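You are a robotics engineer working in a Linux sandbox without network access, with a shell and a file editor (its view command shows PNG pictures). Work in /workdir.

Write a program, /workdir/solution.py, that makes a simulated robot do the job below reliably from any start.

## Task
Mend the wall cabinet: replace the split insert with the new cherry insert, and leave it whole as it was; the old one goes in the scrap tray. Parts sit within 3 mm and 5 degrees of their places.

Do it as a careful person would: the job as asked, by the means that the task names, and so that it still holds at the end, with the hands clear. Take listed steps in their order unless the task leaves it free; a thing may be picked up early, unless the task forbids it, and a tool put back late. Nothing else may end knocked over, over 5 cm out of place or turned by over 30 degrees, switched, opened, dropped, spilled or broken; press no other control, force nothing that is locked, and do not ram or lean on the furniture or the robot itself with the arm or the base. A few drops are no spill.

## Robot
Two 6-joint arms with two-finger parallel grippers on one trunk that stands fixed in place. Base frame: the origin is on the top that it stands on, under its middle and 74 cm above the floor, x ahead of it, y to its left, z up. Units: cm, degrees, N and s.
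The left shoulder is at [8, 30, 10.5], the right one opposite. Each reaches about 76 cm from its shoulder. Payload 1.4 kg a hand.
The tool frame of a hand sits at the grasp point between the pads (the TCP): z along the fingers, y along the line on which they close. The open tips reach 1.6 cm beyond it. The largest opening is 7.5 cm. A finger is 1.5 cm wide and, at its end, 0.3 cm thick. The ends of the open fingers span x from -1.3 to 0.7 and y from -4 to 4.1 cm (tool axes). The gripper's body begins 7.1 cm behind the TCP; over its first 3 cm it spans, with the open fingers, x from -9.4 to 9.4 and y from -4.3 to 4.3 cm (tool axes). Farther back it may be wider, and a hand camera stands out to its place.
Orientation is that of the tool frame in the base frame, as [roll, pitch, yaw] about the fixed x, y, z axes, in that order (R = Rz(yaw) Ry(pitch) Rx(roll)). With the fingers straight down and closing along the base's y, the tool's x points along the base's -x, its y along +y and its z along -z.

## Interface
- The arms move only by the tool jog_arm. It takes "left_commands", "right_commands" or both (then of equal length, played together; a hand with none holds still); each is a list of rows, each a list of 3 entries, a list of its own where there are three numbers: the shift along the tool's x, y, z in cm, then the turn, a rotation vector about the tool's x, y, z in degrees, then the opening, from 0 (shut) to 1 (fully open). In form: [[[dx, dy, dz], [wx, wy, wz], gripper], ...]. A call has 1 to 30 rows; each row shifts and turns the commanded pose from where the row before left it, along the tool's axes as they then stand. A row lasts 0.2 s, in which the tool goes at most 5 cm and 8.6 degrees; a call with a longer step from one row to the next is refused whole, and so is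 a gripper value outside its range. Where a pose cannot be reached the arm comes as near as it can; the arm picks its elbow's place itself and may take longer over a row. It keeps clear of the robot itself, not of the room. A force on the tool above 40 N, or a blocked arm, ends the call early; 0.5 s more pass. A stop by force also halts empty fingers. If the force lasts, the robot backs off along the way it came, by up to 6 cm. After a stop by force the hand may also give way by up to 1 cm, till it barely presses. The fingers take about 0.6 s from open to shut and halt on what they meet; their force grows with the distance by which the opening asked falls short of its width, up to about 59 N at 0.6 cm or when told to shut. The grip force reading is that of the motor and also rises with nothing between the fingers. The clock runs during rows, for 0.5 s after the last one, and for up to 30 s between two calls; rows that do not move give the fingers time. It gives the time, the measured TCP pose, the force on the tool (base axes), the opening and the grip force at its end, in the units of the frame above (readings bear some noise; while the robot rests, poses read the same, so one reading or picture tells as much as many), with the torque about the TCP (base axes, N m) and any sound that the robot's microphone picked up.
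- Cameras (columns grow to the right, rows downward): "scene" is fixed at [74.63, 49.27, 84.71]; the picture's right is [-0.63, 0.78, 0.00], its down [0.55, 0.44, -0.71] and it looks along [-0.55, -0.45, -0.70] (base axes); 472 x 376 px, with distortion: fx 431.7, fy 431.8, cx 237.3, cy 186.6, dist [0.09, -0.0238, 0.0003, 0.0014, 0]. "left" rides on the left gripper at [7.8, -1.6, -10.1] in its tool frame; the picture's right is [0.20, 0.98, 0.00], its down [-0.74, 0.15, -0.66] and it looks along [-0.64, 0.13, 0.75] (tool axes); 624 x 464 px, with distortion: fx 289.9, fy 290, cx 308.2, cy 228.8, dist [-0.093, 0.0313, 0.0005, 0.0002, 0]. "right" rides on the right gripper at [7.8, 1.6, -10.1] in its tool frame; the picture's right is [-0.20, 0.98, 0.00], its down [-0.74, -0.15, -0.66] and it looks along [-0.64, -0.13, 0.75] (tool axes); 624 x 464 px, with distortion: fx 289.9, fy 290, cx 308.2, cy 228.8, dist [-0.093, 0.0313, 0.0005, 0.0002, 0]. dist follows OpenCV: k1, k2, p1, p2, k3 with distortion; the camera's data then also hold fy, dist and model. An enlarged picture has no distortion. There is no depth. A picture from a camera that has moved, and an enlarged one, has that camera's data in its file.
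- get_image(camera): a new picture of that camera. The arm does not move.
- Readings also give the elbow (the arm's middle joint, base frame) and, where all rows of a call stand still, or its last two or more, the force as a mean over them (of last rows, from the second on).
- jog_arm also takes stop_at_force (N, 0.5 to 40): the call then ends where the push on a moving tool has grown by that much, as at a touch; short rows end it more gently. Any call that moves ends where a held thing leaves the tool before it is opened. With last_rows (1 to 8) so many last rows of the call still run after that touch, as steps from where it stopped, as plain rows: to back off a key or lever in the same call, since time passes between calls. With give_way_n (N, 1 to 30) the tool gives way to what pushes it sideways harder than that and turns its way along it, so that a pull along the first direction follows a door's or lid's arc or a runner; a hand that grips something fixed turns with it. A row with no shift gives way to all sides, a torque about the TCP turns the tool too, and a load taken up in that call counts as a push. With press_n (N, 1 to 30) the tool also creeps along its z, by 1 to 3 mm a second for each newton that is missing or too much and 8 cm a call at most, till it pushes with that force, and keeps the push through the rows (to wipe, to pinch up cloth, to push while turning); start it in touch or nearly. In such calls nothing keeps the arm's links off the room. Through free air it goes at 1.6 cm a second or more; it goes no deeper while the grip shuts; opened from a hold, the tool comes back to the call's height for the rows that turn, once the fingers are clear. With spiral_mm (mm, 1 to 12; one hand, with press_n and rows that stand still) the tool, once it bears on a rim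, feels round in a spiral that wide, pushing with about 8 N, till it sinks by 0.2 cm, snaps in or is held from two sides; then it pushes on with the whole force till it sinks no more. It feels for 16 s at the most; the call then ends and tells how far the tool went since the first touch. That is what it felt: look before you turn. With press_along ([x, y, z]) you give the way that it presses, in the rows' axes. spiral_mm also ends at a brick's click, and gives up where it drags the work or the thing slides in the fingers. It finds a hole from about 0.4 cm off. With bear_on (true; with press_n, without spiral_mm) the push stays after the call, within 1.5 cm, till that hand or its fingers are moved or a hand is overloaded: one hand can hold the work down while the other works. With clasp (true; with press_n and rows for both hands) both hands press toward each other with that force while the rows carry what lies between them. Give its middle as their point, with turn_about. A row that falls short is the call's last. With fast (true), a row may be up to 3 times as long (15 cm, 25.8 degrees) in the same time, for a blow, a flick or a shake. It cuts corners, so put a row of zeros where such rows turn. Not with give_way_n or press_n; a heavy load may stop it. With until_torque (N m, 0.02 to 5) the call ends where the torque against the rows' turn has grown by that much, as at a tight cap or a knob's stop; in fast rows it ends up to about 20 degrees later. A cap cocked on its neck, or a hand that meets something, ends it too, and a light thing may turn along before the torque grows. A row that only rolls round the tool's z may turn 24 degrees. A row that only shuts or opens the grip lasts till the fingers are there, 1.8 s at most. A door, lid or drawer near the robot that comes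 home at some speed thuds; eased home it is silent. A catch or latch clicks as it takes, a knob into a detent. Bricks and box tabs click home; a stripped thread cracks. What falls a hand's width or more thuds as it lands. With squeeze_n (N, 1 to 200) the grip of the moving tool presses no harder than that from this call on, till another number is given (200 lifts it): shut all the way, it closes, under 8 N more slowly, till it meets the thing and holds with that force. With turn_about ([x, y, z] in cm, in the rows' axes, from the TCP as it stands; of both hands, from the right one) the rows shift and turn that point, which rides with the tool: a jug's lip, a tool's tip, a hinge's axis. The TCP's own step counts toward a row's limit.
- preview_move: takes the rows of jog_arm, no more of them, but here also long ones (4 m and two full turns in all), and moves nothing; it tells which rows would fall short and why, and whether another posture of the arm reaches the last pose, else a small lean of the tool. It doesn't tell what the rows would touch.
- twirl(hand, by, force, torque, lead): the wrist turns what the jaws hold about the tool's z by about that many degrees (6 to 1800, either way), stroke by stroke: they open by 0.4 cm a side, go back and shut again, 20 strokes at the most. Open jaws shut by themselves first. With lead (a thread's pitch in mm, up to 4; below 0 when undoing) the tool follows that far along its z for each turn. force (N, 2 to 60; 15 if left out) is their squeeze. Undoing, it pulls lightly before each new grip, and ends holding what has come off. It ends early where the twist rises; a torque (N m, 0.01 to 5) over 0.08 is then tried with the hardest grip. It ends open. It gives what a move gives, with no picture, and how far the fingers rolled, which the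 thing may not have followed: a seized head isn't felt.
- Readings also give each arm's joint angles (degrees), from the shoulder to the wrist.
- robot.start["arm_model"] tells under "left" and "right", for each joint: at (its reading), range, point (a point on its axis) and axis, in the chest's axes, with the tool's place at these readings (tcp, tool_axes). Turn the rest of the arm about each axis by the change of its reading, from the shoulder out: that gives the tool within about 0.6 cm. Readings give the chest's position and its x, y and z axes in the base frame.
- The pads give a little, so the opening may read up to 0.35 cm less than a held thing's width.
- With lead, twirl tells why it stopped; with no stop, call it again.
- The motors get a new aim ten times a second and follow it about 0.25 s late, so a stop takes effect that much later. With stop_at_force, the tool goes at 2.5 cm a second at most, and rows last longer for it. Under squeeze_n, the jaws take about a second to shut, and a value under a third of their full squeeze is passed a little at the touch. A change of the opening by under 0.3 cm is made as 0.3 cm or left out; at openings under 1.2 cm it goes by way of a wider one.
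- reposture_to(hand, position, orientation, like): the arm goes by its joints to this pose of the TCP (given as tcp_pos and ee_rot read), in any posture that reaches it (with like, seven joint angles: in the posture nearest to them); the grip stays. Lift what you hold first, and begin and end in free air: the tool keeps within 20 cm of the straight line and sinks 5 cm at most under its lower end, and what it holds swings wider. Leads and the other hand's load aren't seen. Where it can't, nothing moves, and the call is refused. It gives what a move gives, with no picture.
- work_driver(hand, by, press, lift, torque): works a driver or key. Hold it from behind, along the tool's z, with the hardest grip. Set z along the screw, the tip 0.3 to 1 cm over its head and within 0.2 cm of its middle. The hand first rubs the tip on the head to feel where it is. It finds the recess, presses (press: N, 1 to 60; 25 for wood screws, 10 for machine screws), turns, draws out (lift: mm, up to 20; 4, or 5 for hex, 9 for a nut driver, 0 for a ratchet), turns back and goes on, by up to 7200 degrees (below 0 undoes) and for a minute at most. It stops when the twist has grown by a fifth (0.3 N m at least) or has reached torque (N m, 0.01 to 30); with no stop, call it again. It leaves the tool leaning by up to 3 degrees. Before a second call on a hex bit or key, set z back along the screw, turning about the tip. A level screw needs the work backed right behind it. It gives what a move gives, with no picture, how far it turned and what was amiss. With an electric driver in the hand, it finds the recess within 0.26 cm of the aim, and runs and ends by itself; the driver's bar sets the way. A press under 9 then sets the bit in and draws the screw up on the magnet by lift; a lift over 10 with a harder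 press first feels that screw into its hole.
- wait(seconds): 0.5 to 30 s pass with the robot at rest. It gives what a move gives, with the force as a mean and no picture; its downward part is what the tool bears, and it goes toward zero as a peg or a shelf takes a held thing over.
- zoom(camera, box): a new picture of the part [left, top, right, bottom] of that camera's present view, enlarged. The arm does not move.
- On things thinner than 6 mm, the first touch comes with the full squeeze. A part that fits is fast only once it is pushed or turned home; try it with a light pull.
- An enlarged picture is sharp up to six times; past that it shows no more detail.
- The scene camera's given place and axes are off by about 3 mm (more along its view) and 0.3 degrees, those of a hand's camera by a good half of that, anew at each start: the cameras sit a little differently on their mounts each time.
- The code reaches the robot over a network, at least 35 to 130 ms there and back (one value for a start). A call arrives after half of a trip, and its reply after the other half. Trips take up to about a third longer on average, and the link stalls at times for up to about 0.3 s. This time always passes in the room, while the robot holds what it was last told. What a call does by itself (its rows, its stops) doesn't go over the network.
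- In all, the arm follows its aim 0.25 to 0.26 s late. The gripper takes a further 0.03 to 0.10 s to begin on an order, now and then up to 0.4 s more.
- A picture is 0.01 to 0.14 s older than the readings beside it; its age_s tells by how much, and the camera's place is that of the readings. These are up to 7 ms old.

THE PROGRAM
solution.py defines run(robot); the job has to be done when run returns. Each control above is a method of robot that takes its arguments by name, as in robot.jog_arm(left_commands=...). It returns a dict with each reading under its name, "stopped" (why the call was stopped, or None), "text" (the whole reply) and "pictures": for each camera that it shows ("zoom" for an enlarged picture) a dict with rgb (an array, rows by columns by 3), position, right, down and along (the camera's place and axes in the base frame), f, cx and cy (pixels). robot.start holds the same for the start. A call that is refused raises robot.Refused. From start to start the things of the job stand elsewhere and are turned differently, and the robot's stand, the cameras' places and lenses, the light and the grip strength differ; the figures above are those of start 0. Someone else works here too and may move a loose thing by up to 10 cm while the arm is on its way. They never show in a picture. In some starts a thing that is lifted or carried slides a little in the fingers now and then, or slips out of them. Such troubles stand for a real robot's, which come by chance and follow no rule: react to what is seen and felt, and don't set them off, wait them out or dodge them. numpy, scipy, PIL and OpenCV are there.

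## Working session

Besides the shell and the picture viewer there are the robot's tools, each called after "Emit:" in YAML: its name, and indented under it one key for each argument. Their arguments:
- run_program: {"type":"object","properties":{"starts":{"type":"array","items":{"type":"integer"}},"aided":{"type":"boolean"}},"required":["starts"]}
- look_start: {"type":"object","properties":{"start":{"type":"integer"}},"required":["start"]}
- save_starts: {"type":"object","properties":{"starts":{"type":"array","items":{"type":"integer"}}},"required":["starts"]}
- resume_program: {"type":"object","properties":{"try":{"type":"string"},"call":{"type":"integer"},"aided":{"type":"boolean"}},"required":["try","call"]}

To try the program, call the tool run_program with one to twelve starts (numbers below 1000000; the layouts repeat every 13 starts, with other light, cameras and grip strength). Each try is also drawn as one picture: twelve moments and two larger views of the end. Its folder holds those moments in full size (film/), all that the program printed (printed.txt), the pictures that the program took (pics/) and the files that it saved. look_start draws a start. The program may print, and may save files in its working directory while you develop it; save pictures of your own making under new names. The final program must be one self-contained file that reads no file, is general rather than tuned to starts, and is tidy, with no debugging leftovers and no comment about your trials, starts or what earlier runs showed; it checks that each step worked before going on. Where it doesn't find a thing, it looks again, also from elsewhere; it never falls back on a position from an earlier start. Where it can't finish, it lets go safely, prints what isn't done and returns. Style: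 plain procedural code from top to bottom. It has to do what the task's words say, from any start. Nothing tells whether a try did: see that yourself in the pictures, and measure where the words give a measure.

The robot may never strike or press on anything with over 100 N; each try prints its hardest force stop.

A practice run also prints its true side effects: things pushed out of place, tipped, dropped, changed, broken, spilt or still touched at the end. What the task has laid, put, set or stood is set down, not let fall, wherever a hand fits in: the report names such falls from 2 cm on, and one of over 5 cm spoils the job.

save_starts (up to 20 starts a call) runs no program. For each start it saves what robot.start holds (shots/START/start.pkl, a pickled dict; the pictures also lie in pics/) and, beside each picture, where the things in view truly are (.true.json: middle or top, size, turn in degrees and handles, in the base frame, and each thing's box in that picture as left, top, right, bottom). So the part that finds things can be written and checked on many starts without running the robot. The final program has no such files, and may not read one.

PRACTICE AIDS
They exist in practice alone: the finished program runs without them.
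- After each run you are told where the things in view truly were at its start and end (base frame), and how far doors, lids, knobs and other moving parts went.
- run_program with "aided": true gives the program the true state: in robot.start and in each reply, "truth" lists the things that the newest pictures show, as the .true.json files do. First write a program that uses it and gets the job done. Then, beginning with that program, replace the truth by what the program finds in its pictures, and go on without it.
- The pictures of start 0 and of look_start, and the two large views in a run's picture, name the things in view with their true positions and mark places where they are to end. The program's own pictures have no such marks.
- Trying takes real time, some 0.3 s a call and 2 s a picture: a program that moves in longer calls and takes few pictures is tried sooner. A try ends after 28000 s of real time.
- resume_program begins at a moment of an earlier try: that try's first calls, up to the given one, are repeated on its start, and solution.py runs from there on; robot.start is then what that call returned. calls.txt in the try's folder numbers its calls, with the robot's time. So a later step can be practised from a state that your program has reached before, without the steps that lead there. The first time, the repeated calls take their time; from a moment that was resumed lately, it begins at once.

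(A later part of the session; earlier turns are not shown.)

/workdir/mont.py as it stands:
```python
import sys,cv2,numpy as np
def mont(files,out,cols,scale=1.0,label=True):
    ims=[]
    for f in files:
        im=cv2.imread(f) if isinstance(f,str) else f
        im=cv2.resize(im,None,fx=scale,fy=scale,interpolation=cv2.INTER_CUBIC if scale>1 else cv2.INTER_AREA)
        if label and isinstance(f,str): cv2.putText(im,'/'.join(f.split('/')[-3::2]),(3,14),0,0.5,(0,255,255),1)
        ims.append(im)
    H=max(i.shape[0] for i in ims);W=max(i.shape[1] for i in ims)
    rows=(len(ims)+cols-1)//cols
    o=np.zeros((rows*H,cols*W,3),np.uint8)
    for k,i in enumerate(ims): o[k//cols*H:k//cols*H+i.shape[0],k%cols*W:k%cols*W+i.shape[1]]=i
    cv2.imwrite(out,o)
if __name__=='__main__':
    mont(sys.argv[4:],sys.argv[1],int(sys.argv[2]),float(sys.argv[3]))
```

```bash
cd /workdir; grep -v '^look' runs/013_start13/printed.txt | cut -c1-170; grep '^look0\(15\|18\|19\|28\)' runs/013_start13/printed.txt
```

```text
resumed off by [array([-0.02, -0.05,  0.04,  0.07,  0.  ,  0.07]), array([-0.03,  0.01, -0.02, -0.  ,  0.  , -0.  ])] [0.0, 0.0]
   servo [-0.37  0.6   1.49 -0.09  0.38 -0.12]
   servo [ 0.19  0.14  0.58 -0.17  0.02  0.77]
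   servo [ 0.17  0.17  1.79 -0.    0.09  0.8 ]
   servo [ 0.04 -0.13 -0.33  0.1   0.11  0.2 ]
   servo [-0.02  0.03 -0.24  0.34 -0.04  0.09]
   servo [-0.05  0.05  0.02  0.03 -0.32 -0.05]
   down c143 left tcp [ 4.61  6.42 22.55] lag [ 0.01  0.11 -0.11] [ 0.04  0.61 -0.12] F [0.9, -0.9, 1.4] gap 0.32 q [ 50. -14.  99.  58.  69. -27.]
   after [-0.05  0.07  5.63  0.04 -0.35 -0.1 ]
   down c150 left tcp [ 4.61  6.35 16.95] lag [ 0.02  0.04 -0.08] [ 0.    0.5  -0.05] F [0.4, -1.4, 0.4] gap 0.32 q [ 51. -16. 114.  46.  70. -26.]
   after [ 0.03 -0.03  0.01  0.02 -0.4  -0.2 ]
   final [ 0.03 -0.07 -0.02 -0.06  0.02 -0.14]
    truth [('wall cabinet c', [18.6, -3.0, 10.7], 97.0, 0), ('long rail', [23.2, -2.4, 2.2], 97.0, 0), ('long rail', [18.4, -51.1, 2.7], 1.0, 180), ('cabinet top bo', [18
== checkpoint in call 168 t 303.4
margin [34.79] [[-74. -13. 129.  53.  57. -74.]]
   at c180 right tcp [ -6.3  -47.69   2.93] lag [-0.11  0.19  0.11] [0.1  0.17 0.28] F [-0.2, 0.0, -0.2] gap 3.48 q [-74. -10. 136.  43.  57. -73.]
   shut c181 right tcp [ -6.25 -47.64   2.96] lag [-0.06  0.25  0.14] [-0.06  0.17  0.2 ] F [0.0, 0.4, 0.6] gap 1.16 q [-74. -10. 136.  43.  57. -73.]
   lift c184 right tcp [ -6.29 -47.73   7.47] lag [-0.21  0.19 -0.14] [-0.19  0.44  0.05] F [-0.1, 3.4, -2.3] gap 1.16 q [-74. -13. 128.  54.  57. -73.]
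== checkpoint rail call 187 t 337.5
margin [14.] [[ 49.  -1.  82.  74.  64. -43.]]
   servo [ 0.01  0.14  1.11  0.02  1.05 -0.39]
   servo [ 0.01  0.02 -0.28 -0.64  0.91  0.09]
   servo [-0.03 -0.    1.11 -0.44  1.01  0.08]
   servo [ 0.11 -0.03  0.02 -0.3   0.08  0.05]
   servo [ 0.03 -0.06 -0.03  0.22 -0.59  0.06]
   down c220 right tcp [ 4.42 -0.07 19.98] lag [-0.02  0.01 -0.08] [-0.38  0.36  0.43] F [1.5, 0.2, 2.2] gap 1.16 q [ 50.  -5.  95.  63.  65. -43.]
   after [-0.01  0.03  0.12  0.26 -0.56  0.06]
   final [ 0.    0.02  0.02 -0.06  0.23  0.07]
    truth [('wall cabinet c', [18.6, -3.0, 10.7], 97.0, 0), ('long rail', [23.2, -2.4, 2.2], 97.0, 0), ('long rail', [23.2, -2.4, 19.6], 97.0, 180), ('cabinet top bo', [1
margin [30.91] [[-81.  -1. 121.  51.  49. -80.]]
   at c242 right tcp [ -6.82 -53.29   2.83] lag [0.02 0.   0.23] [ 0.27  0.21 -0.23] F [0.0, -0.5, 0.6] gap 3.46 q [-81.   2. 127.  42.  49. -80.]
   shut c243 right tcp [ -6.79 -53.2    2.83] lag [0.04 0.09 0.23] [ 0.11 -0.08 -0.07] F [0.2, -0.7, 1.4] gap 1.16 q [-81.   2. 127.  42.  49. -80.]
   lift c246 right tcp [ -6.99 -53.13   6.87] lag [-0.47  0.17 -0.8 ] [-0.32  1.76 -0.04] F [0.0, -0.8, -4.1] gap 1.16 q [-81.  -1. 121.  52.  49. -80.]
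== checkpoint board call 249 t 429.0
margin [16.22] [[ 46.  -4.  82.  72.  57. -43.]]
   servo [-0.17 -0.37  1.1  -0.27  0.41 -0.04]
   servo [ 0.06  0.12 -0.25 -0.18  0.63 -0.39]
   servo [ 0.04  0.12  0.29 -0.2   0.63 -0.38]
   servo [-0.17 -0.02 -0.05 -0.07  0.22 -0.19]
   servo [-0.06 -0.03 -0.02 -0.04 -0.29  0.33]
   servo [-0.04  0.02  0.02  0.05 -0.22  0.1 ]
   down c288 right tcp [ 4.59  0.39 23.39] lag [ 0.16 -0.44 -1.06] [-0.38  2.77  0.89] F [0.9, 0.5, -0.2] gap 1.16 q [ 46.  -6.  90.  65.  58. -43.]
   after [ 0.05  0.08  0.05 -0.09  0.01  0.03]
   final [ 0.06  0.07  0.03 -0.03  0.02  0.01]
    truth [('wall cabinet c', [18.6, -3.0, 10.7], 97.0, 0), ('long rail', [23.2, -2.4, 2.2], 97.0, 0), ('long rail', [23.2, -2.4, 19.6], 97.0, 180), ('cabinet top bo', [1
look015 t=226 c108 6.5s | l car:362/0.76 boa:41/0.37 rai:22/0.26 old:77/0.69 sou:23/0.65 mun:159/0.71 rst:86/0.83 d[-0.  -0.1  0.   0.2  0.1 -0. ] | r car:383/0.75 old:83/0.80 sou:32/0.93 mun:109/0.82 lst:164/0.75 d[ 0.  -0.1  0.1 -0.   0.1 -0. ] | s car:716/0.88 old:86/0.96 sou:54/0.93 mun:121/0.86 lst:51/0.94 rst:57/0.79 | r car:25/0.16 old:18/0.96 sou:13/0.97 mun:110/0.97 d[ 0.  -0.1  0.1 -0.   0.1 -0. ] | r car:122/0.85 old:24/0.97 lst:144/0.82 d[ 0.  -0.1  0.1 -0.   0.1 -0. ] | l car:249/0.87 old:64/0.74 sou:49/0.75 mun:180/0.81 rst:142/0.98 d[-0.  -0.1  0.   0.2  0.1 -0. ]
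look018 t=250 c128 5.0s | l car:438/0.76 boa:40/0.45 rai:21/0.32 old:75/0.73 sou:21/0.66 mun:157/0.73 rst:80/0.88 d[-0.   0.  -0.  -0.1  0.1 -0.1] | r car:377/0.77 old:148/0.83 sou:32/0.92 mun:103/0.85 lst:158/0.79 d[ 0.  -0.   0.  -0.1  0.  -0.1] | s car:717/0.88 old:88/0.91 sou:54/0.94 mun:99/0.81 lst:50/0.96 rst:55/0.82 | r car:33/0.79 old:37/0.96 sou:15/0.97 mun:104/0.92 d[ 0.  -0.   0.  -0.1  0.  -0.1] | r car:127/0.79 old:28/0.98 lst:140/0.86 d[ 0.  -0.   0.  -0.1  0.  -0.1] | l car:227/0.84 old:55/0.76 sou:64/0.74 mun:162/0.81 rst:141/0.99 d[-0.   0.  -0.  -0.1  0.1 -0.1]
look019 t=257 c135 5.2s | l car:431/0.76 boa:40/0.46 rai:21/0.41 old:76/0.82 sou:17/0.75 mun:151/0.71 lst:9/0.74 rst:78/0.83 d[-0.   0.  -0.  -0.   0.  -0.1] | r car:374/0.77 old:150/0.85 sou:32/0.95 mun:99/0.84 lst:152/0.79 d[ 0.   0.  -0.  -0.1 -0.  -0. ] | s car:731/0.88 old:88/0.91 sou:54/0.94 mun:100/0.82 lst:50/0.94 rst:52/0.81 | r car:31/0.75 old:39/0.95 sou:15/0.97 mun:101/0.94 d[ 0.   0.  -0.  -0.1 -0.  -0. ] | r car:122/0.79 old:30/0.97 lst:134/0.84 d[ 0.   0.  -0.  -0.1 -0.  -0. ] | l car:215/0.88 old:55/0.78 sou:56/0.72 mun:161/0.82 rst:136/0.99 d[-0.   0.  -0.  -0.   0.  -0.1]
look028 t=365 c202 5.7s | r car:314/0.69 rai:72/0.87 old:19/0.97 sou:22/0.90 mun:130/0.80 lst:63/0.77 d[ 0.  -0.  -0.  -0.1  0.1  0.2] | l car:535/0.73 boa:104/0.78 rai:163/0.57 old:44/0.96 sou:31/0.48 mun:99/0.71 lst:50/0.81 rst:72/0.88 d[ 0.  -0.   0.   0.1  0.   0. ] | s car:673/0.90 boa:46/0.97 rai:185/0.91 old:59/0.96 sou:54/0.90 mun:77/0.92 lst:42/0.93 rst:68/0.89 | l car:216/0.88 boa:174/0.86 rai:159/0.86 sou:78/0.70 mun:94/0.87 rst:93/0.83 d[ 0.  -0.   0.   0.1  0.   0. ] | l car:146/0.59 rai:88/0.73 old:37/0.53 lst:43/0.88 d[ 0.  -0.   0.   0.1  0.   0. ]
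```

Emit:
save_starts:
  starts: [100,101,102,103,104,105,106,107,108,109,110,111,112,113,114,115,116,117,118,119]

```text
shots/100: start.pkl, pics/000_scene.true.json, pics/000_right.true.json, pics/000_left.true.json
shots/101: start.pkl, pics/000_scene.true.json, pics/000_right.true.json, pics/000_left.true.json
shots/102: start.pkl, pics/000_scene.true.json, pics/000_right.true.json, pics/000_left.true.json
shots/103: start.pkl, pics/000_scene.true.json, pics/000_right.true.json, pics/000_left.true.json
shots/104: start.pkl, pics/000_scene.true.json, pics/000_right.true.json, pics/000_left.true.json
shots/105: start.pkl, pics/000_scene.true.json, pics/000_right.true.json, pics/000_left.true.json
shots/106: start.pkl, pics/000_scene.true.json, pics/000_right.true.json, pics/000_left.true.json
shots/107: start.pkl, pics/000_scene.true.json, pics/000_right.true.json, pics/000_left.true.json
shots/108: start.pkl, pics/000_scene.true.json, pics/000_right.true.json, pics/000_left.true.json
shots/109: start.pkl, pics/000_scene.true.json, pics/000_right.true.json, pics/000_left.true.json
shots/110: start.pkl, pics/000_scene.true.json, pics/000_right.true.json, pics/000_left.true.json
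shots/111: start.pkl, pics/000_scene.true.json, pics/000_right.true.json, pics/000_left.true.json
shots/112: start.pkl, pics/000_scene.true.json, pics/000_right.true.json, pics/000_left.true.json
shots/113: start.pkl, pics/000_scene.true.json, pics/000_right.true.json, pics/000_left.true.json
shots/114: start.pkl, pics/000_scene.true.json, pics/000_right.true.json, pics/000_left.true.json
shots/115: start.pkl, pics/000_scene.true.json, pics/000_right.true.json, pics/000_left.true.json
shots/116: start.pkl, pics/000_scene.true.json, pics/000_right.true.json, pics/000_left.true.json
shots/117: start.pkl, pics/000_scene.true.json, pics/000_right.true.json, pics/000_left.true.json
shots/118: start.pkl, pics/000_scene.true.json, pics/000_right.true.json, pics/000_left.true.json
shots/119: start.pkl, pics/000_scene.true.json, pics/000_right.true.json, pics/000_left.true.json
```

```bash
cd /workdir; python3 mont.py v/m.png 5 0.8 shots/1[01][0-9]/pics/000_scene.png
```

```text
(no output)
```

View /workdir/v/m.png

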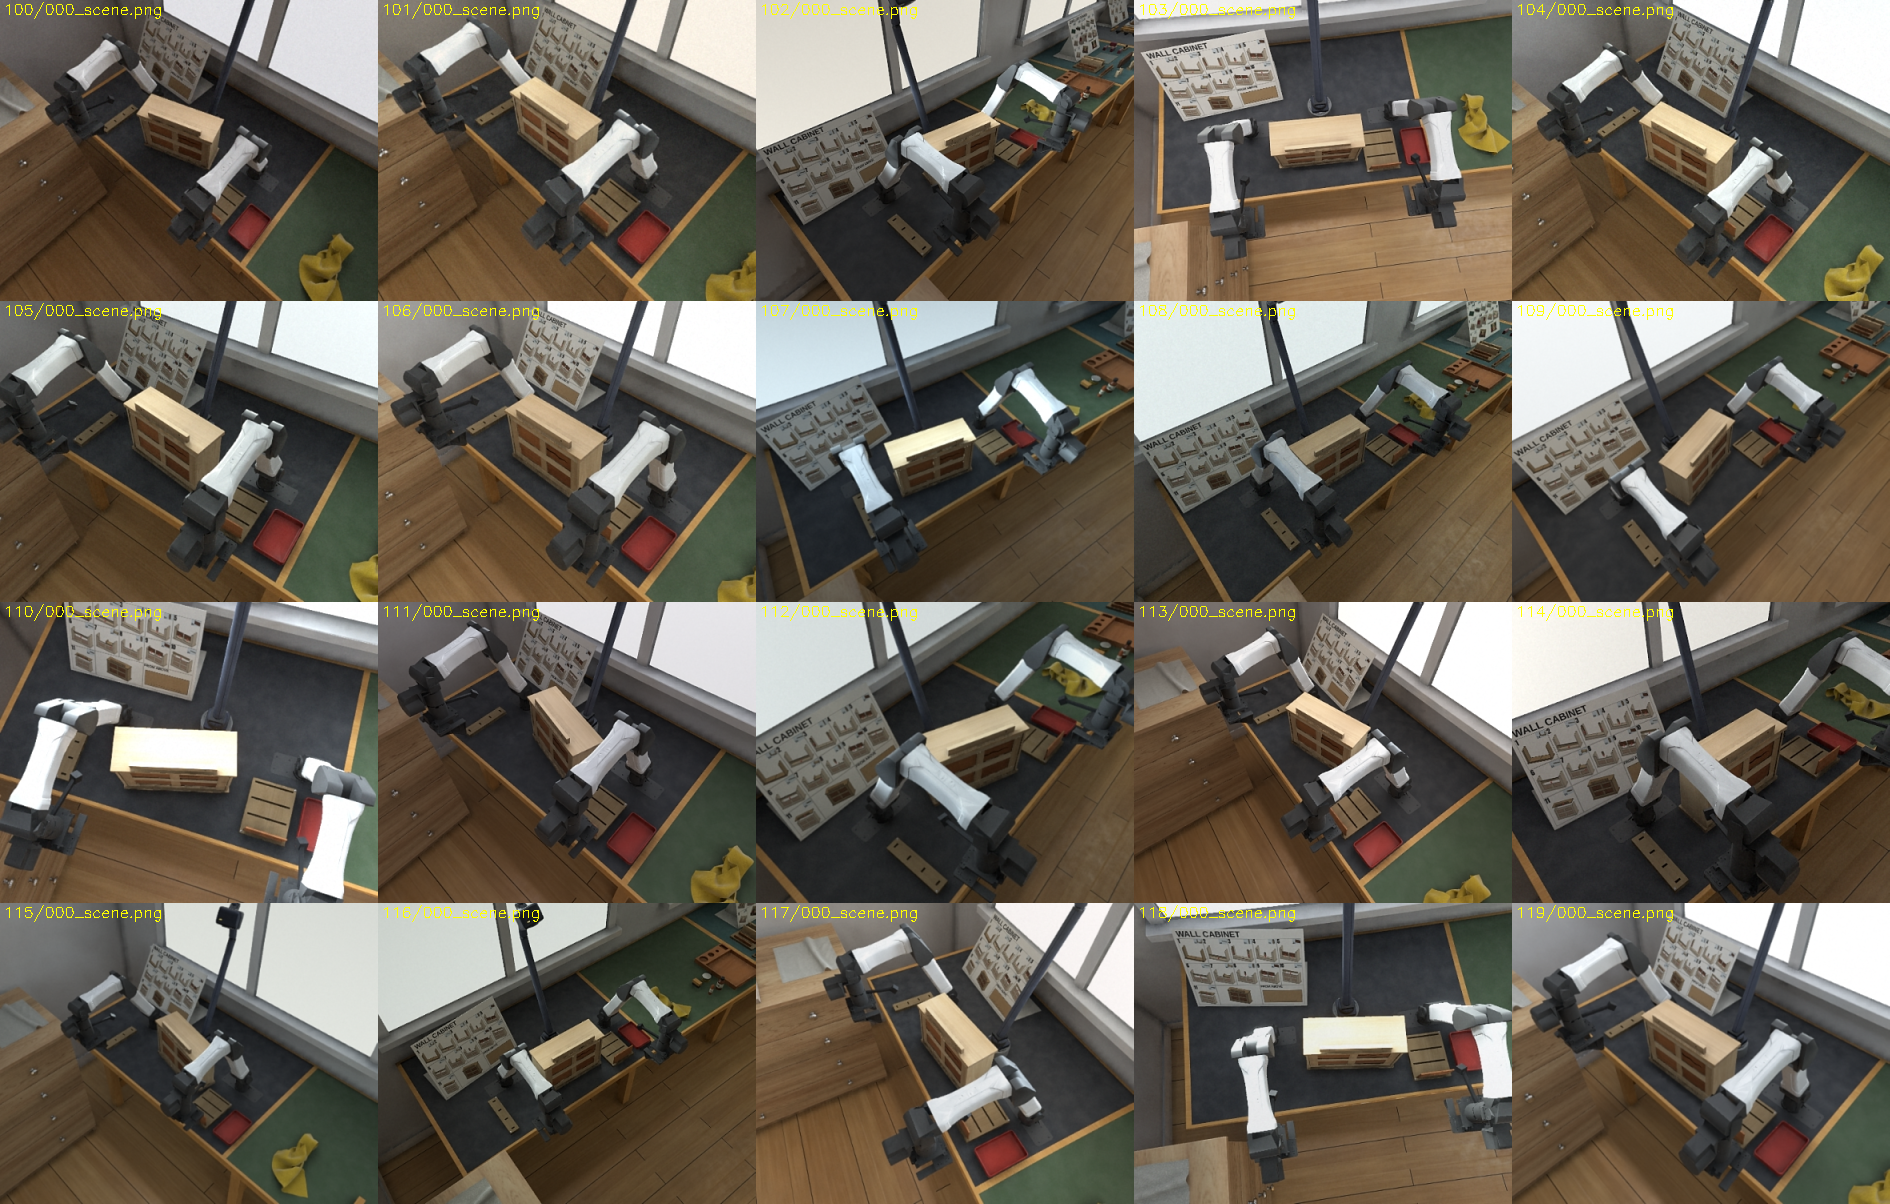

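```bash
cd /workdir && ls && wc -l src/*.py && cat mk.sh && cat src/a_base.py
```

```text
dbg.py
dv.py
fitdims.py
kin.py
lib.py
meas.py
mk.sh
model0.py
mont.py
pics
runs
shots
solution.py
src
start0
v
  184 src/a_base.py
  211 src/b_motion.py
  256 src/c_vision.py
  191 src/d_world.py
   29 src/x_collect.py
   11 src/x_fric.py
   46 src/x_open.py
   69 src/x_two.py
   56 src/z_dev.py
 1053 total
#!/bin/sh
cd /workdir; cat src/[a-h]_*.py > lib.py; cat lib.py "$@" > solution.py; python3 -c "import solution"
import cv2
import numpy as np
from scipy.sparse.csgraph import dijkstra
from scipy.spatial.distance import cdist
from scipy.spatial.transform import Rotation

HANDS = ("left", "right")
JOINTS = [0, 1, 3, 4, 5, 6]
UP = np.array([0.0, 0.0, 1.0])
inv = np.linalg.inv
norm = np.linalg.norm


class Trouble(Exception):
    """The job cannot go on."""


# ---------------------------------------------------------------- poses

def pose(p=(0, 0, 0), R=np.eye(3)):
    T = np.eye(4)
    T[:3, :3], T[:3, 3] = R, p
    return T


def rot(degrees):
    return Rotation.from_rotvec(degrees, degrees=True).as_matrix()


def flat(x, y, yaw, z=0.0):
    return pose((x, y, z), rot((0, 0, yaw)))


def twist(v):
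    """Pose from a shift (cm) and a rotation vector (degrees)."""
    return pose(v[:3], rot(v[3:]))


def untwist(T):
    return np.r_[T[:3, 3], Rotation.from_matrix(T[:3, :3]).as_rotvec(degrees=True)]


def twists(V):
    T = np.tile(np.eye(4), (len(V), 1, 1))
    T[:, :3, :3], T[:, :3, 3] = rot(V[:, 3:]), V[:, :3]
    return T


def apply(T, P):
    return np.asarray(P, float) @ T[:3, :3].T + T[:3, 3]


def shifted(T, d):
    return pose(d) @ T


def unit(v):
    return np.asarray(v, float) / norm(v)


def heading(T):
    return np.degrees(np.arctan2(T[1, 0], T[0, 0]))


def between(A, B, t):
    d = untwist(inv(A) @ B)
    return A @ twist(d * t)


# ---------------------------------------------------------------- arm model

def arm_model(start, hand):
    m = start["arm_model"][hand]
    chest = pose(start["chest position"], np.array(start["chest axes"]).T)
    axes = np.array(m["axis"])[JOINTS] @ chest[:3, :3].T
    tool = pose(m["tcp"], Rotation.from_matrix(np.array(m["tool_axes"]).T).as_matrix())
    return {"at": np.array(m["at"])[JOINTS], "range": np.array(m["range"])[JOINTS],
            "point": apply(chest, np.array(m["point"])[JOINTS]),
            "axis": axes / norm(axes, axis=1)[:, None], "tool": chest @ tool,
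            "side": 1 if hand == "left" else -1}


def chain(arm, Q):
    """For rows of joint angles: tool poses, and each joint's point and axis."""
    Q = np.atleast_2d(Q)
    T = np.tile(np.eye(4), (len(Q), 1, 1))
    points, axes = [], []
    for i in range(6):
        p, a = arm["point"][i], arm["axis"][i]
        points.append(T[:, :3, :3] @ p + T[:, :3, 3])
        axes.append(T[:, :3, :3] @ a)
        K, turn = np.zeros((4, 4)), np.radians(Q[:, i] - arm["at"][i])[:, None, None]
        K[:3, :3] = [[0, -a[2], a[1]], [a[2], 0, -a[0]], [-a[1], a[0], 0]]
        K[:3, 3] = -K[:3, :3] @ p
        T = T @ (np.eye(4) + np.sin(turn) * K + (1 - np.cos(turn)) * (K @ K))
    return T @ arm["tool"], np.stack(points, 1), np.stack(axes, 1)


def solve(arm, T, near=None):
    """Joint angles for tool poses, and how many degrees they keep from the joints' ends."""
    T = np.reshape(T, (-1, 4, 4))
    wrist = T[:, :3, 3] - 20 * T[:, :3, 2] - arm["point"][0]
    Q = np.tile([0.0, 10, 90, 70, 90, 0], (len(T), 1))
    Q[:, 0] = -arm["side"] * np.degrees(np.arctan2(wrist[:, 1], wrist[:, 0]))
    Q = Q if near is None else np.tile(near, (len(T), 1))
    for _ in range(40):
        F, P, A = chain(arm, Q)
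        turn = Rotation.from_matrix(T[:, :3, :3] @ F[:, :3, :3].transpose(0, 2, 1)).as_rotvec()
        e = np.c_[T[:, :3, 3] - F[:, :3, 3], 20 * turn]
        if norm(e, axis=1).max() < 2e-3:
            break
        J = np.concatenate([np.cross(A, F[:, None, :3, 3] - P), 20 * A], 2)
        d = np.degrees(np.linalg.solve(J @ J.transpose(0, 2, 1) + 0.5 * np.eye(6), J @ e[..., None])[..., 0])
        Q += d * np.minimum(1, 20 / (np.abs(d).max(1, keepdims=True) + 1e-9))
        Q = np.clip(Q, arm["range"][:, 0] - [0, 0, 0, 30, 0, 30], arm["range"][:, 1] + [0, 0, 0, 30, 0, 30])
    return Q, np.where(norm(e, axis=1) < 0.05, leeway(arm, Q), -99.0)


def leeway(arm, Q):
    """Degrees left to the joints' ends, or to the postures in which two joints work alike."""
    _, P, A = chain(arm, Q)
    out = ((P[:, 3] - P[:, 0]) * np.cross(A[:, 1], UP)).sum(1)
    ends = np.minimum(Q - arm["range"][:, 0], arm["range"][:, 1] - Q).min(1)
    return np.min([ends, 3 * (out - 5), 72 - np.abs(Q[:, 4] - 90), Q[:, 2] - 22], axis=0)


ARM_SPREAD = np.array([1.5, 1.5, 2, 3, 3, 3.5] + [0.5, 0.4, 0.6, 0.5, 1.0, 0.3] + [0.15] * 3 + [0.25] * 3 + [0.2] * 6)


def bent(arm, x):
    """The arm with errors in its joints' zeros, its foot, its hand and its links."""
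    point, tool = arm["point"].copy(), arm["tool"] @ twist(x[12:18])
    for joint, d in ((2, x[18:21]), (3, x[21:24])):
        point[joint:] += d
        tool[:3, 3] += d
    foot = pose(arm["point"][0] * (1, 1, 0))
    B = foot @ twist(x[6:12]) @ inv(foot)
    return dict(arm, at=arm["at"] - x[:6], point=apply(B, point), axis=arm["axis"] @ B[:3, :3].T, tool=B @ tool)


def untwists(T):
    return np.c_[T[:, :3, 3], Rotation.from_matrix(T[:, :3, :3]).as_rotvec(degrees=True)]


def sensitivity(arm, x, Q, M):
    """Poses of frames that ride at M on the hand, and how they twist with each of the arm's errors."""
    T = chain(bent(arm, x), Q)[0] @ M
    J = [untwists(inv(T) @ chain(bent(arm, x + 0.01 * e), Q)[0] @ M) / 0.01 for e in np.eye(len(x))]
    return T, np.stack(J, 2)


def calibrate(arm, x, sightings):
    """The arm's errors, and their covariance, from sightings (joint angles, mount, camera pose, covariance)."""
    Q, M, seen, C = (np.array(column) for column in zip(*sightings))
    age = np.arange(len(Q))[::-1, None, None]
    root = inv(np.linalg.cholesky(C + np.diag([0.03] * 3 + [0.08] * 3) ** 2 * (1 + 2 * np.minimum(age, 12))))
    for step in range(4):
        T, J = sensitivity(arm, x, Q, M)
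        r, J = (root @ untwists(inv(T) @ seen)[..., None])[..., 0], root @ J
        trust = 1 / np.sqrt(1 + (r ** 2).sum(1) / 25) if step else np.ones(len(Q))
        H = np.einsum("n,nki,nkj->ij", trust, J, J) + np.diag(ARM_SPREAD ** -2.0)
        x = x + np.linalg.solve(H, np.einsum("n,nki,nk->i", trust, J, r) - x / ARM_SPREAD ** 2)
    return x, inv(H)


def arm_balls(arm, Q, gap=7.5):
    """Balls that cover the arm: middles for each row of joint angles, radii, and the tool's poses."""
    T, P, A = chain(arm, Q)
    g, s = gap / 2, arm["side"]
    hand = [(-4.4, 0, -10, 3.3), (-4.4, 0, -13.5, 3.3), (-4.4, 0, -17, 3.5),
            (8.4, -1.7 * s, -10.8, 1.6), (5.5, -1.3 * s, -11.1, 1.2), (2, -0.8 * s, -11.5, 1.4)]
    for y in (-1, 1):
        hand += [(-0.3, y * (g + 0.2), 0.7, 1.0), (-0.8, y * (g + 0.5), -1.6, 1.5), (-1.4, y * (g + 0.9), -4.4, 2.1),
                 (-4.8, y * (g + 0.9), -5.2, 2.0), (-8.2, y * (g + 0.9), -5.8, 1.6),
                 (-1.5, y * 2.8, -7.6, 2.3), (-7.2, y * 2.8, -7.8, 2.5)]
    hand = np.array(hand)
    middles = [np.einsum("nij,kj->nki", T[:, :3, :3], hand[:, :3]) + T[:, None, :3, 3]]
    outward = s * A[:, 4]
    middles.append(np.stack([P[:, 4] + 2.5 * outward, P[:, 3]], 1))
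    fore = P[:, 3] - P[:, 2]
    over = np.cross(fore, A[:, 2]) / 25
    middles.append(np.stack([P[:, 2] + t * fore + 5.5 * (1 - t) * over for t in (0.15, 0.35, 0.55, 0.75)], 1))
    middles.append(np.stack([P[:, 1] + t * (P[:, 2] - P[:, 1]) for t in (0.4, 0.6, 0.8, 1.0)], 1))
    return np.concatenate(middles, 1), np.r_[hand[:, 3], 4.2, 4.5, [4.2] * 4, 4, 4, 4, 5], T
```

```bash
cd /workdir && cat src/b_motion.py
```

```text
# ---------------------------------------------------------------- moving

def other(hand):
    return "right" if hand == "left" else "left"


def call(w, name, **args):
    reply = getattr(w["robot"], name)(**args)
    if "left_tcp_pos" in reply:
        w["now"] = reply
    return reply


def reading(w, hand):
    """The tool's pose as the motors read it."""
    R = Rotation.from_euler("xyz", w["now"][hand + "_ee_rot"], degrees=True).as_matrix()
    return pose(w["now"][hand + "_tcp_pos"], R)


def angles(w, hand):
    return np.array(w["now"][hand + "_joint angles"], float)[JOINTS]


def tool(w, hand):
    """The tool's pose with the arm's known errors allowed for."""
    q = angles(w, hand)
    return chain(w["arm"][hand], q)[0][0] @ inv(chain(w["ideal"][hand], q)[0][0]) @ reading(w, hand)


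def gap(w, hand):
    return w["now"][hand + "_finger_gap"]


def follow(w, hand, path, step=3.0, turn=6.0, rest=0, **options):
    """Leads the commanded pose along the path; tells why it was stopped, if it was."""
    rows, aim = [], w["aim"][hand]
    for T in path:
        d = untwist(inv(aim) @ T)
        count = max(1, int(np.ceil(max(norm(d[:3]) / step, norm(d[3:]) / turn))))
        stations = [between(aim, T, k / count) for k in range(count + 1)]
        rows += [untwist(inv(A) @ B) for A, B in zip(stations, stations[1:])]
        aim = T
    rows = [[v[:3].tolist(), v[3:].tolist(), w["grip"][hand]] for v in rows + [np.zeros(6)] * rest]
    for k in range(0, len(rows), 30):
        reply = call(w, "jog_arm", **{hand + "_commands": rows[k:k + 30]}, **options)
        if reply["stopped"]:
            w["aim"][hand] = reading(w, hand)
            return reply["stopped"]
    w["aim"][hand] = aim
    return None


def lead(w, hand, Q, step, turn, rest=1, **options):
    """Leads the arm through rows of joint angles, with the command as far ahead of it as it is now."""
    ideal = w["ideal"][hand]
    now, aimed = solve(ideal, np.array([reading(w, hand), w["aim"][hand]]), angles(w, hand))[0]
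    return follow(w, hand, chain(ideal, Q + aimed - now)[0], step, turn, rest, **options)


def glide(w, hand, goals, step=2.0, turn=5.0, rest=1, **options):
    """Moves the tool in straight lines through these poses."""
    start, path = tool(w, hand), []
    for A, B in zip([start] + goals, goals):
        d = untwist(inv(A) @ B)
        count = int(np.ceil(max(norm(d[:3]) / step, norm(d[3:]) / turn, 1)))
        path += [between(A, B, (k + 1) / count) for k in range(count)]
    Q, margin = solve(w["arm"][hand], np.array(path), angles(w, hand))
    if margin.min() < -3:
        raise Trouble("the %s arm cannot reach that far" % hand)
    return lead(w, hand, Q, step * 1.2, turn * 1.2, rest, **options)


def settle(w, hand, goal, near=0.1, tries=3):
    """Corrects the command until the tool, which sags and sticks, has come to this pose."""
    for _ in range(tries):
        d = untwist(inv(tool(w, hand)) @ goal)
        if norm(d[:3]) < near and norm(d[3:]) < 4 * near:
            break
        follow(w, hand, [w["aim"][hand] @ twist(0.8 * d)], rest=1)


def set_grip(w, hand, opening, **options):
    w["grip"][hand] = float(np.clip(opening / 7.5, 0, 1))
    return follow(w, hand, [], rest=2, **options)


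def box_distance(P, T, box):
    d = np.abs((P - apply(T, box.mean(0))) @ T[:3, :3]) - (box[1] - box[0]) / 2
    x, y, z = np.moveaxis(d, -1, 0)
    return np.sqrt((np.maximum(d, 0) ** 2) @ np.ones(3)) + np.minimum(np.maximum(np.maximum(x, y), z), 0)


def load_points(w, hand):
    """Points all round what the hand holds, in the tool's frame."""
    held = [apply(thing["at"], SHAPES[thing["kind"]]["hull"]) for thing in w["things"].values() if thing["on"] == hand]
    return np.vstack(held + [np.zeros((0, 3))])


def balls(w, hand, Q):
    """Balls that cover the arm and, after them, what it holds."""
    M, r, T = arm_balls(w["arm"][hand], Q, gap(w, hand))
    P = load_points(w, hand)
    return np.concatenate([M, P @ T[:, :3, :3].transpose(0, 2, 1) + T[:, None, :3, 3]], 1), np.r_[r, np.zeros(len(P))]


def surroundings(w, hand):
    return obstacles(w), balls(w, other(hand), angles(w, other(hand)))


def clearance(w, hand, Q, around=None):
    """Least distance of the arm and its load from the table, the things and the other arm, for rows of joint angles."""
    boxes, (N, s) = around or surroundings(w, hand)
    M, r = balls(w, hand, Q)
    d = np.minimum(M[..., 2], (cdist(M.reshape(-1, 3), N[0]) - s - 1.0).min(1).reshape(M.shape[:2]))
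    for T, box in boxes:
        d = np.minimum(d, box_distance(M, T, box))
    load = r == 0
    if load.any():
        links = (norm(M[:, load, None] - M[:, None, r >= 4], axis=-1) - r[r >= 4]).min(2)
        foot = norm((M[:, load] - w["arm"][hand]["point"][0])[..., :2], axis=-1)
        d[:, load] = np.min([d[:, load], links, np.maximum(foot - 8, M[:, load, 2] - 15)], axis=0)
    return (d - r).min(1)


def route(w, hand, goal, keep=3.0):
    """Rows of joint angles that lead to the goal, round whatever is in the way."""
    arm, rng = w["arm"][hand], np.random.default_rng(0)
    ends = np.array([angles(w, hand), goal])
    around = surroundings(w, hand)
    tight, slack = clearance(w, hand, ends, around), min(2, leeway(arm, ends).min() - 1)

    def free(Q):
        need = (tight - 0.3 + 0.08 * np.abs(Q[:, None] - ends).max(2)).min(1)
        return (leeway(arm, Q) > slack) & (clearance(w, hand, Q, around) >= np.minimum(keep, need))

    def line(a, b):
        return np.linspace(a, b, int(np.abs(b - a).max() / 2.5) + 2)[1:]

    if free(line(*ends)).all():
        return line(*ends)
    t = np.clip(rng.uniform(-0.2, 1.2, (900, 1)) + 0.25 * rng.normal(size=(900, 6)), 0, 1)
    nodes = ends[0] + t * (ends[1] - ends[0]) + rng.normal(size=(900, 6)) * rng.uniform(2, 30, (900, 1))
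    nodes = np.r_[ends, nodes[free(nodes)][:300]]
    length = norm((nodes[:, None] - nodes) * [1, 1, 1, 1, 0.7, 0.5], axis=2)
    length, checked = 8 + length + length ** 2 / 300, set()
    while len(checked) < 1200:
        before = dijkstra(length, indices=1, return_predecessors=True)[1]
        if before[0] < 0:
            break
        legs = [(0, before[0])]
        while legs[-1][1] != 1:
            legs.append((legs[-1][1], before[legs[-1][1]]))
        for a, b in set(legs) - checked:
            checked.add((a, b))
            if not free(line(nodes[a], nodes[b])).all():
                length[a, b] = length[b, a] = 0
                length[[a, b]] *= 1.05
                length[:, [a, b]] *= 1.05
        if all(length[a, b] for a, b in legs):
            return np.vstack([line(nodes[a], nodes[b]) for a, b in legs])
    raise Trouble("no free way for the %s arm" % hand)


def travel(w, hand, goal):
    """Takes the hand to these joint angles."""
    return lead(w, hand, route(w, hand, goal), *((2.5, 5.0) if len(load_points(w, hand)) else (4.0, 8.0)))


def view_posture(w, hand, points, toward, distance):
    """A free posture in which the hand's camera shows the points, as nearly as it can from the wanted side."""
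    arm, rng = w["arm"][hand], np.random.default_rng(1)
    lens = prepare(w["lens"][hand], w["mount"][hand], 7.5 * w["grip"][hand])
    room = cv2.distanceTransform(lens["free"].astype(np.uint8), cv2.DIST_L2, 3)
    low, high = arm["range"][:, 0] + 6, arm["range"][:, 1] - 6
    low[[0, 4]], high[[0, 4]] = (-90, 15), (110, 165)
    Q = rng.uniform(low, high, (30000, 6))
    for spread in (12, 8, 5, 3, 0):
        T = chain(arm, Q)[0] @ w["mount"][hand]
        uv = project(lens, (points - T[:, None, :3, 3]) @ T[:, :3, :3])
        edge = room[uv[..., 1].clip(0, room.shape[0] - 1).astype(int), uv[..., 0].clip(0, room.shape[1] - 1).astype(int)]
        ahead = ((points - T[:, None, :3, 3]) * T[:, None, :3, 2]).sum(2) > 3
        sight = T[:, :3, 3] - points.mean(0)
        far = norm(sight, axis=1)
        cost = 8 * (1 - ahead * np.minimum(edge / 25, 1)).mean(1) + 2 * np.abs(np.log(far / distance))
        cost += np.degrees(np.arccos((sight @ unit(toward) / far).clip(-1, 1))) / 25
        cost += norm(Q - angles(w, hand), axis=1) / 500 + np.maximum(0, 5 - leeway(arm, Q))
        Q, cost = Q[np.argsort(cost)[:1200]], np.sort(cost)[:1200]
        cost += 2 * np.maximum(0, 4.0 - clearance(w, hand, Q))
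        best = Q[np.argsort(cost)[:60]]
        Q = np.r_[best, np.clip(np.repeat(best, 100, 0) + spread * rng.normal(size=(6000, 6)), low, high)]
    return best[0]


def camera_pose(picture):
    R = np.c_[picture["right"], picture["down"], picture["along"]]
    return pose(picture["position"], Rotation.from_matrix(R).as_matrix())


def begin(robot):
    w = {"robot": robot, "now": robot.start, "lens": robot.start["pictures"], "grip": {hand: 1.0 for hand in HANDS}}
    w["ideal"] = {hand: arm_model(robot.start, hand) for hand in HANDS}
    w["arm"] = dict(w["ideal"])
    w["errors"] = {hand: (0 * ARM_SPREAD, np.diag(ARM_SPREAD ** 2)) for hand in HANDS}
    w["sightings"] = {hand: [] for hand in HANDS}
    w["scene"] = (camera_pose(robot.start["pictures"]["scene"]), np.diag([0.3, 0.3, 0.5, 0.3, 0.3, 0.3]) ** 2)
    w["things"] = {}
    w["aim"] = {hand: reading(w, hand) for hand in HANDS}
    w["mount"] = {hand: inv(reading(w, hand)) @ camera_pose(robot.start["pictures"][hand]) for hand in HANDS}
    return w
```

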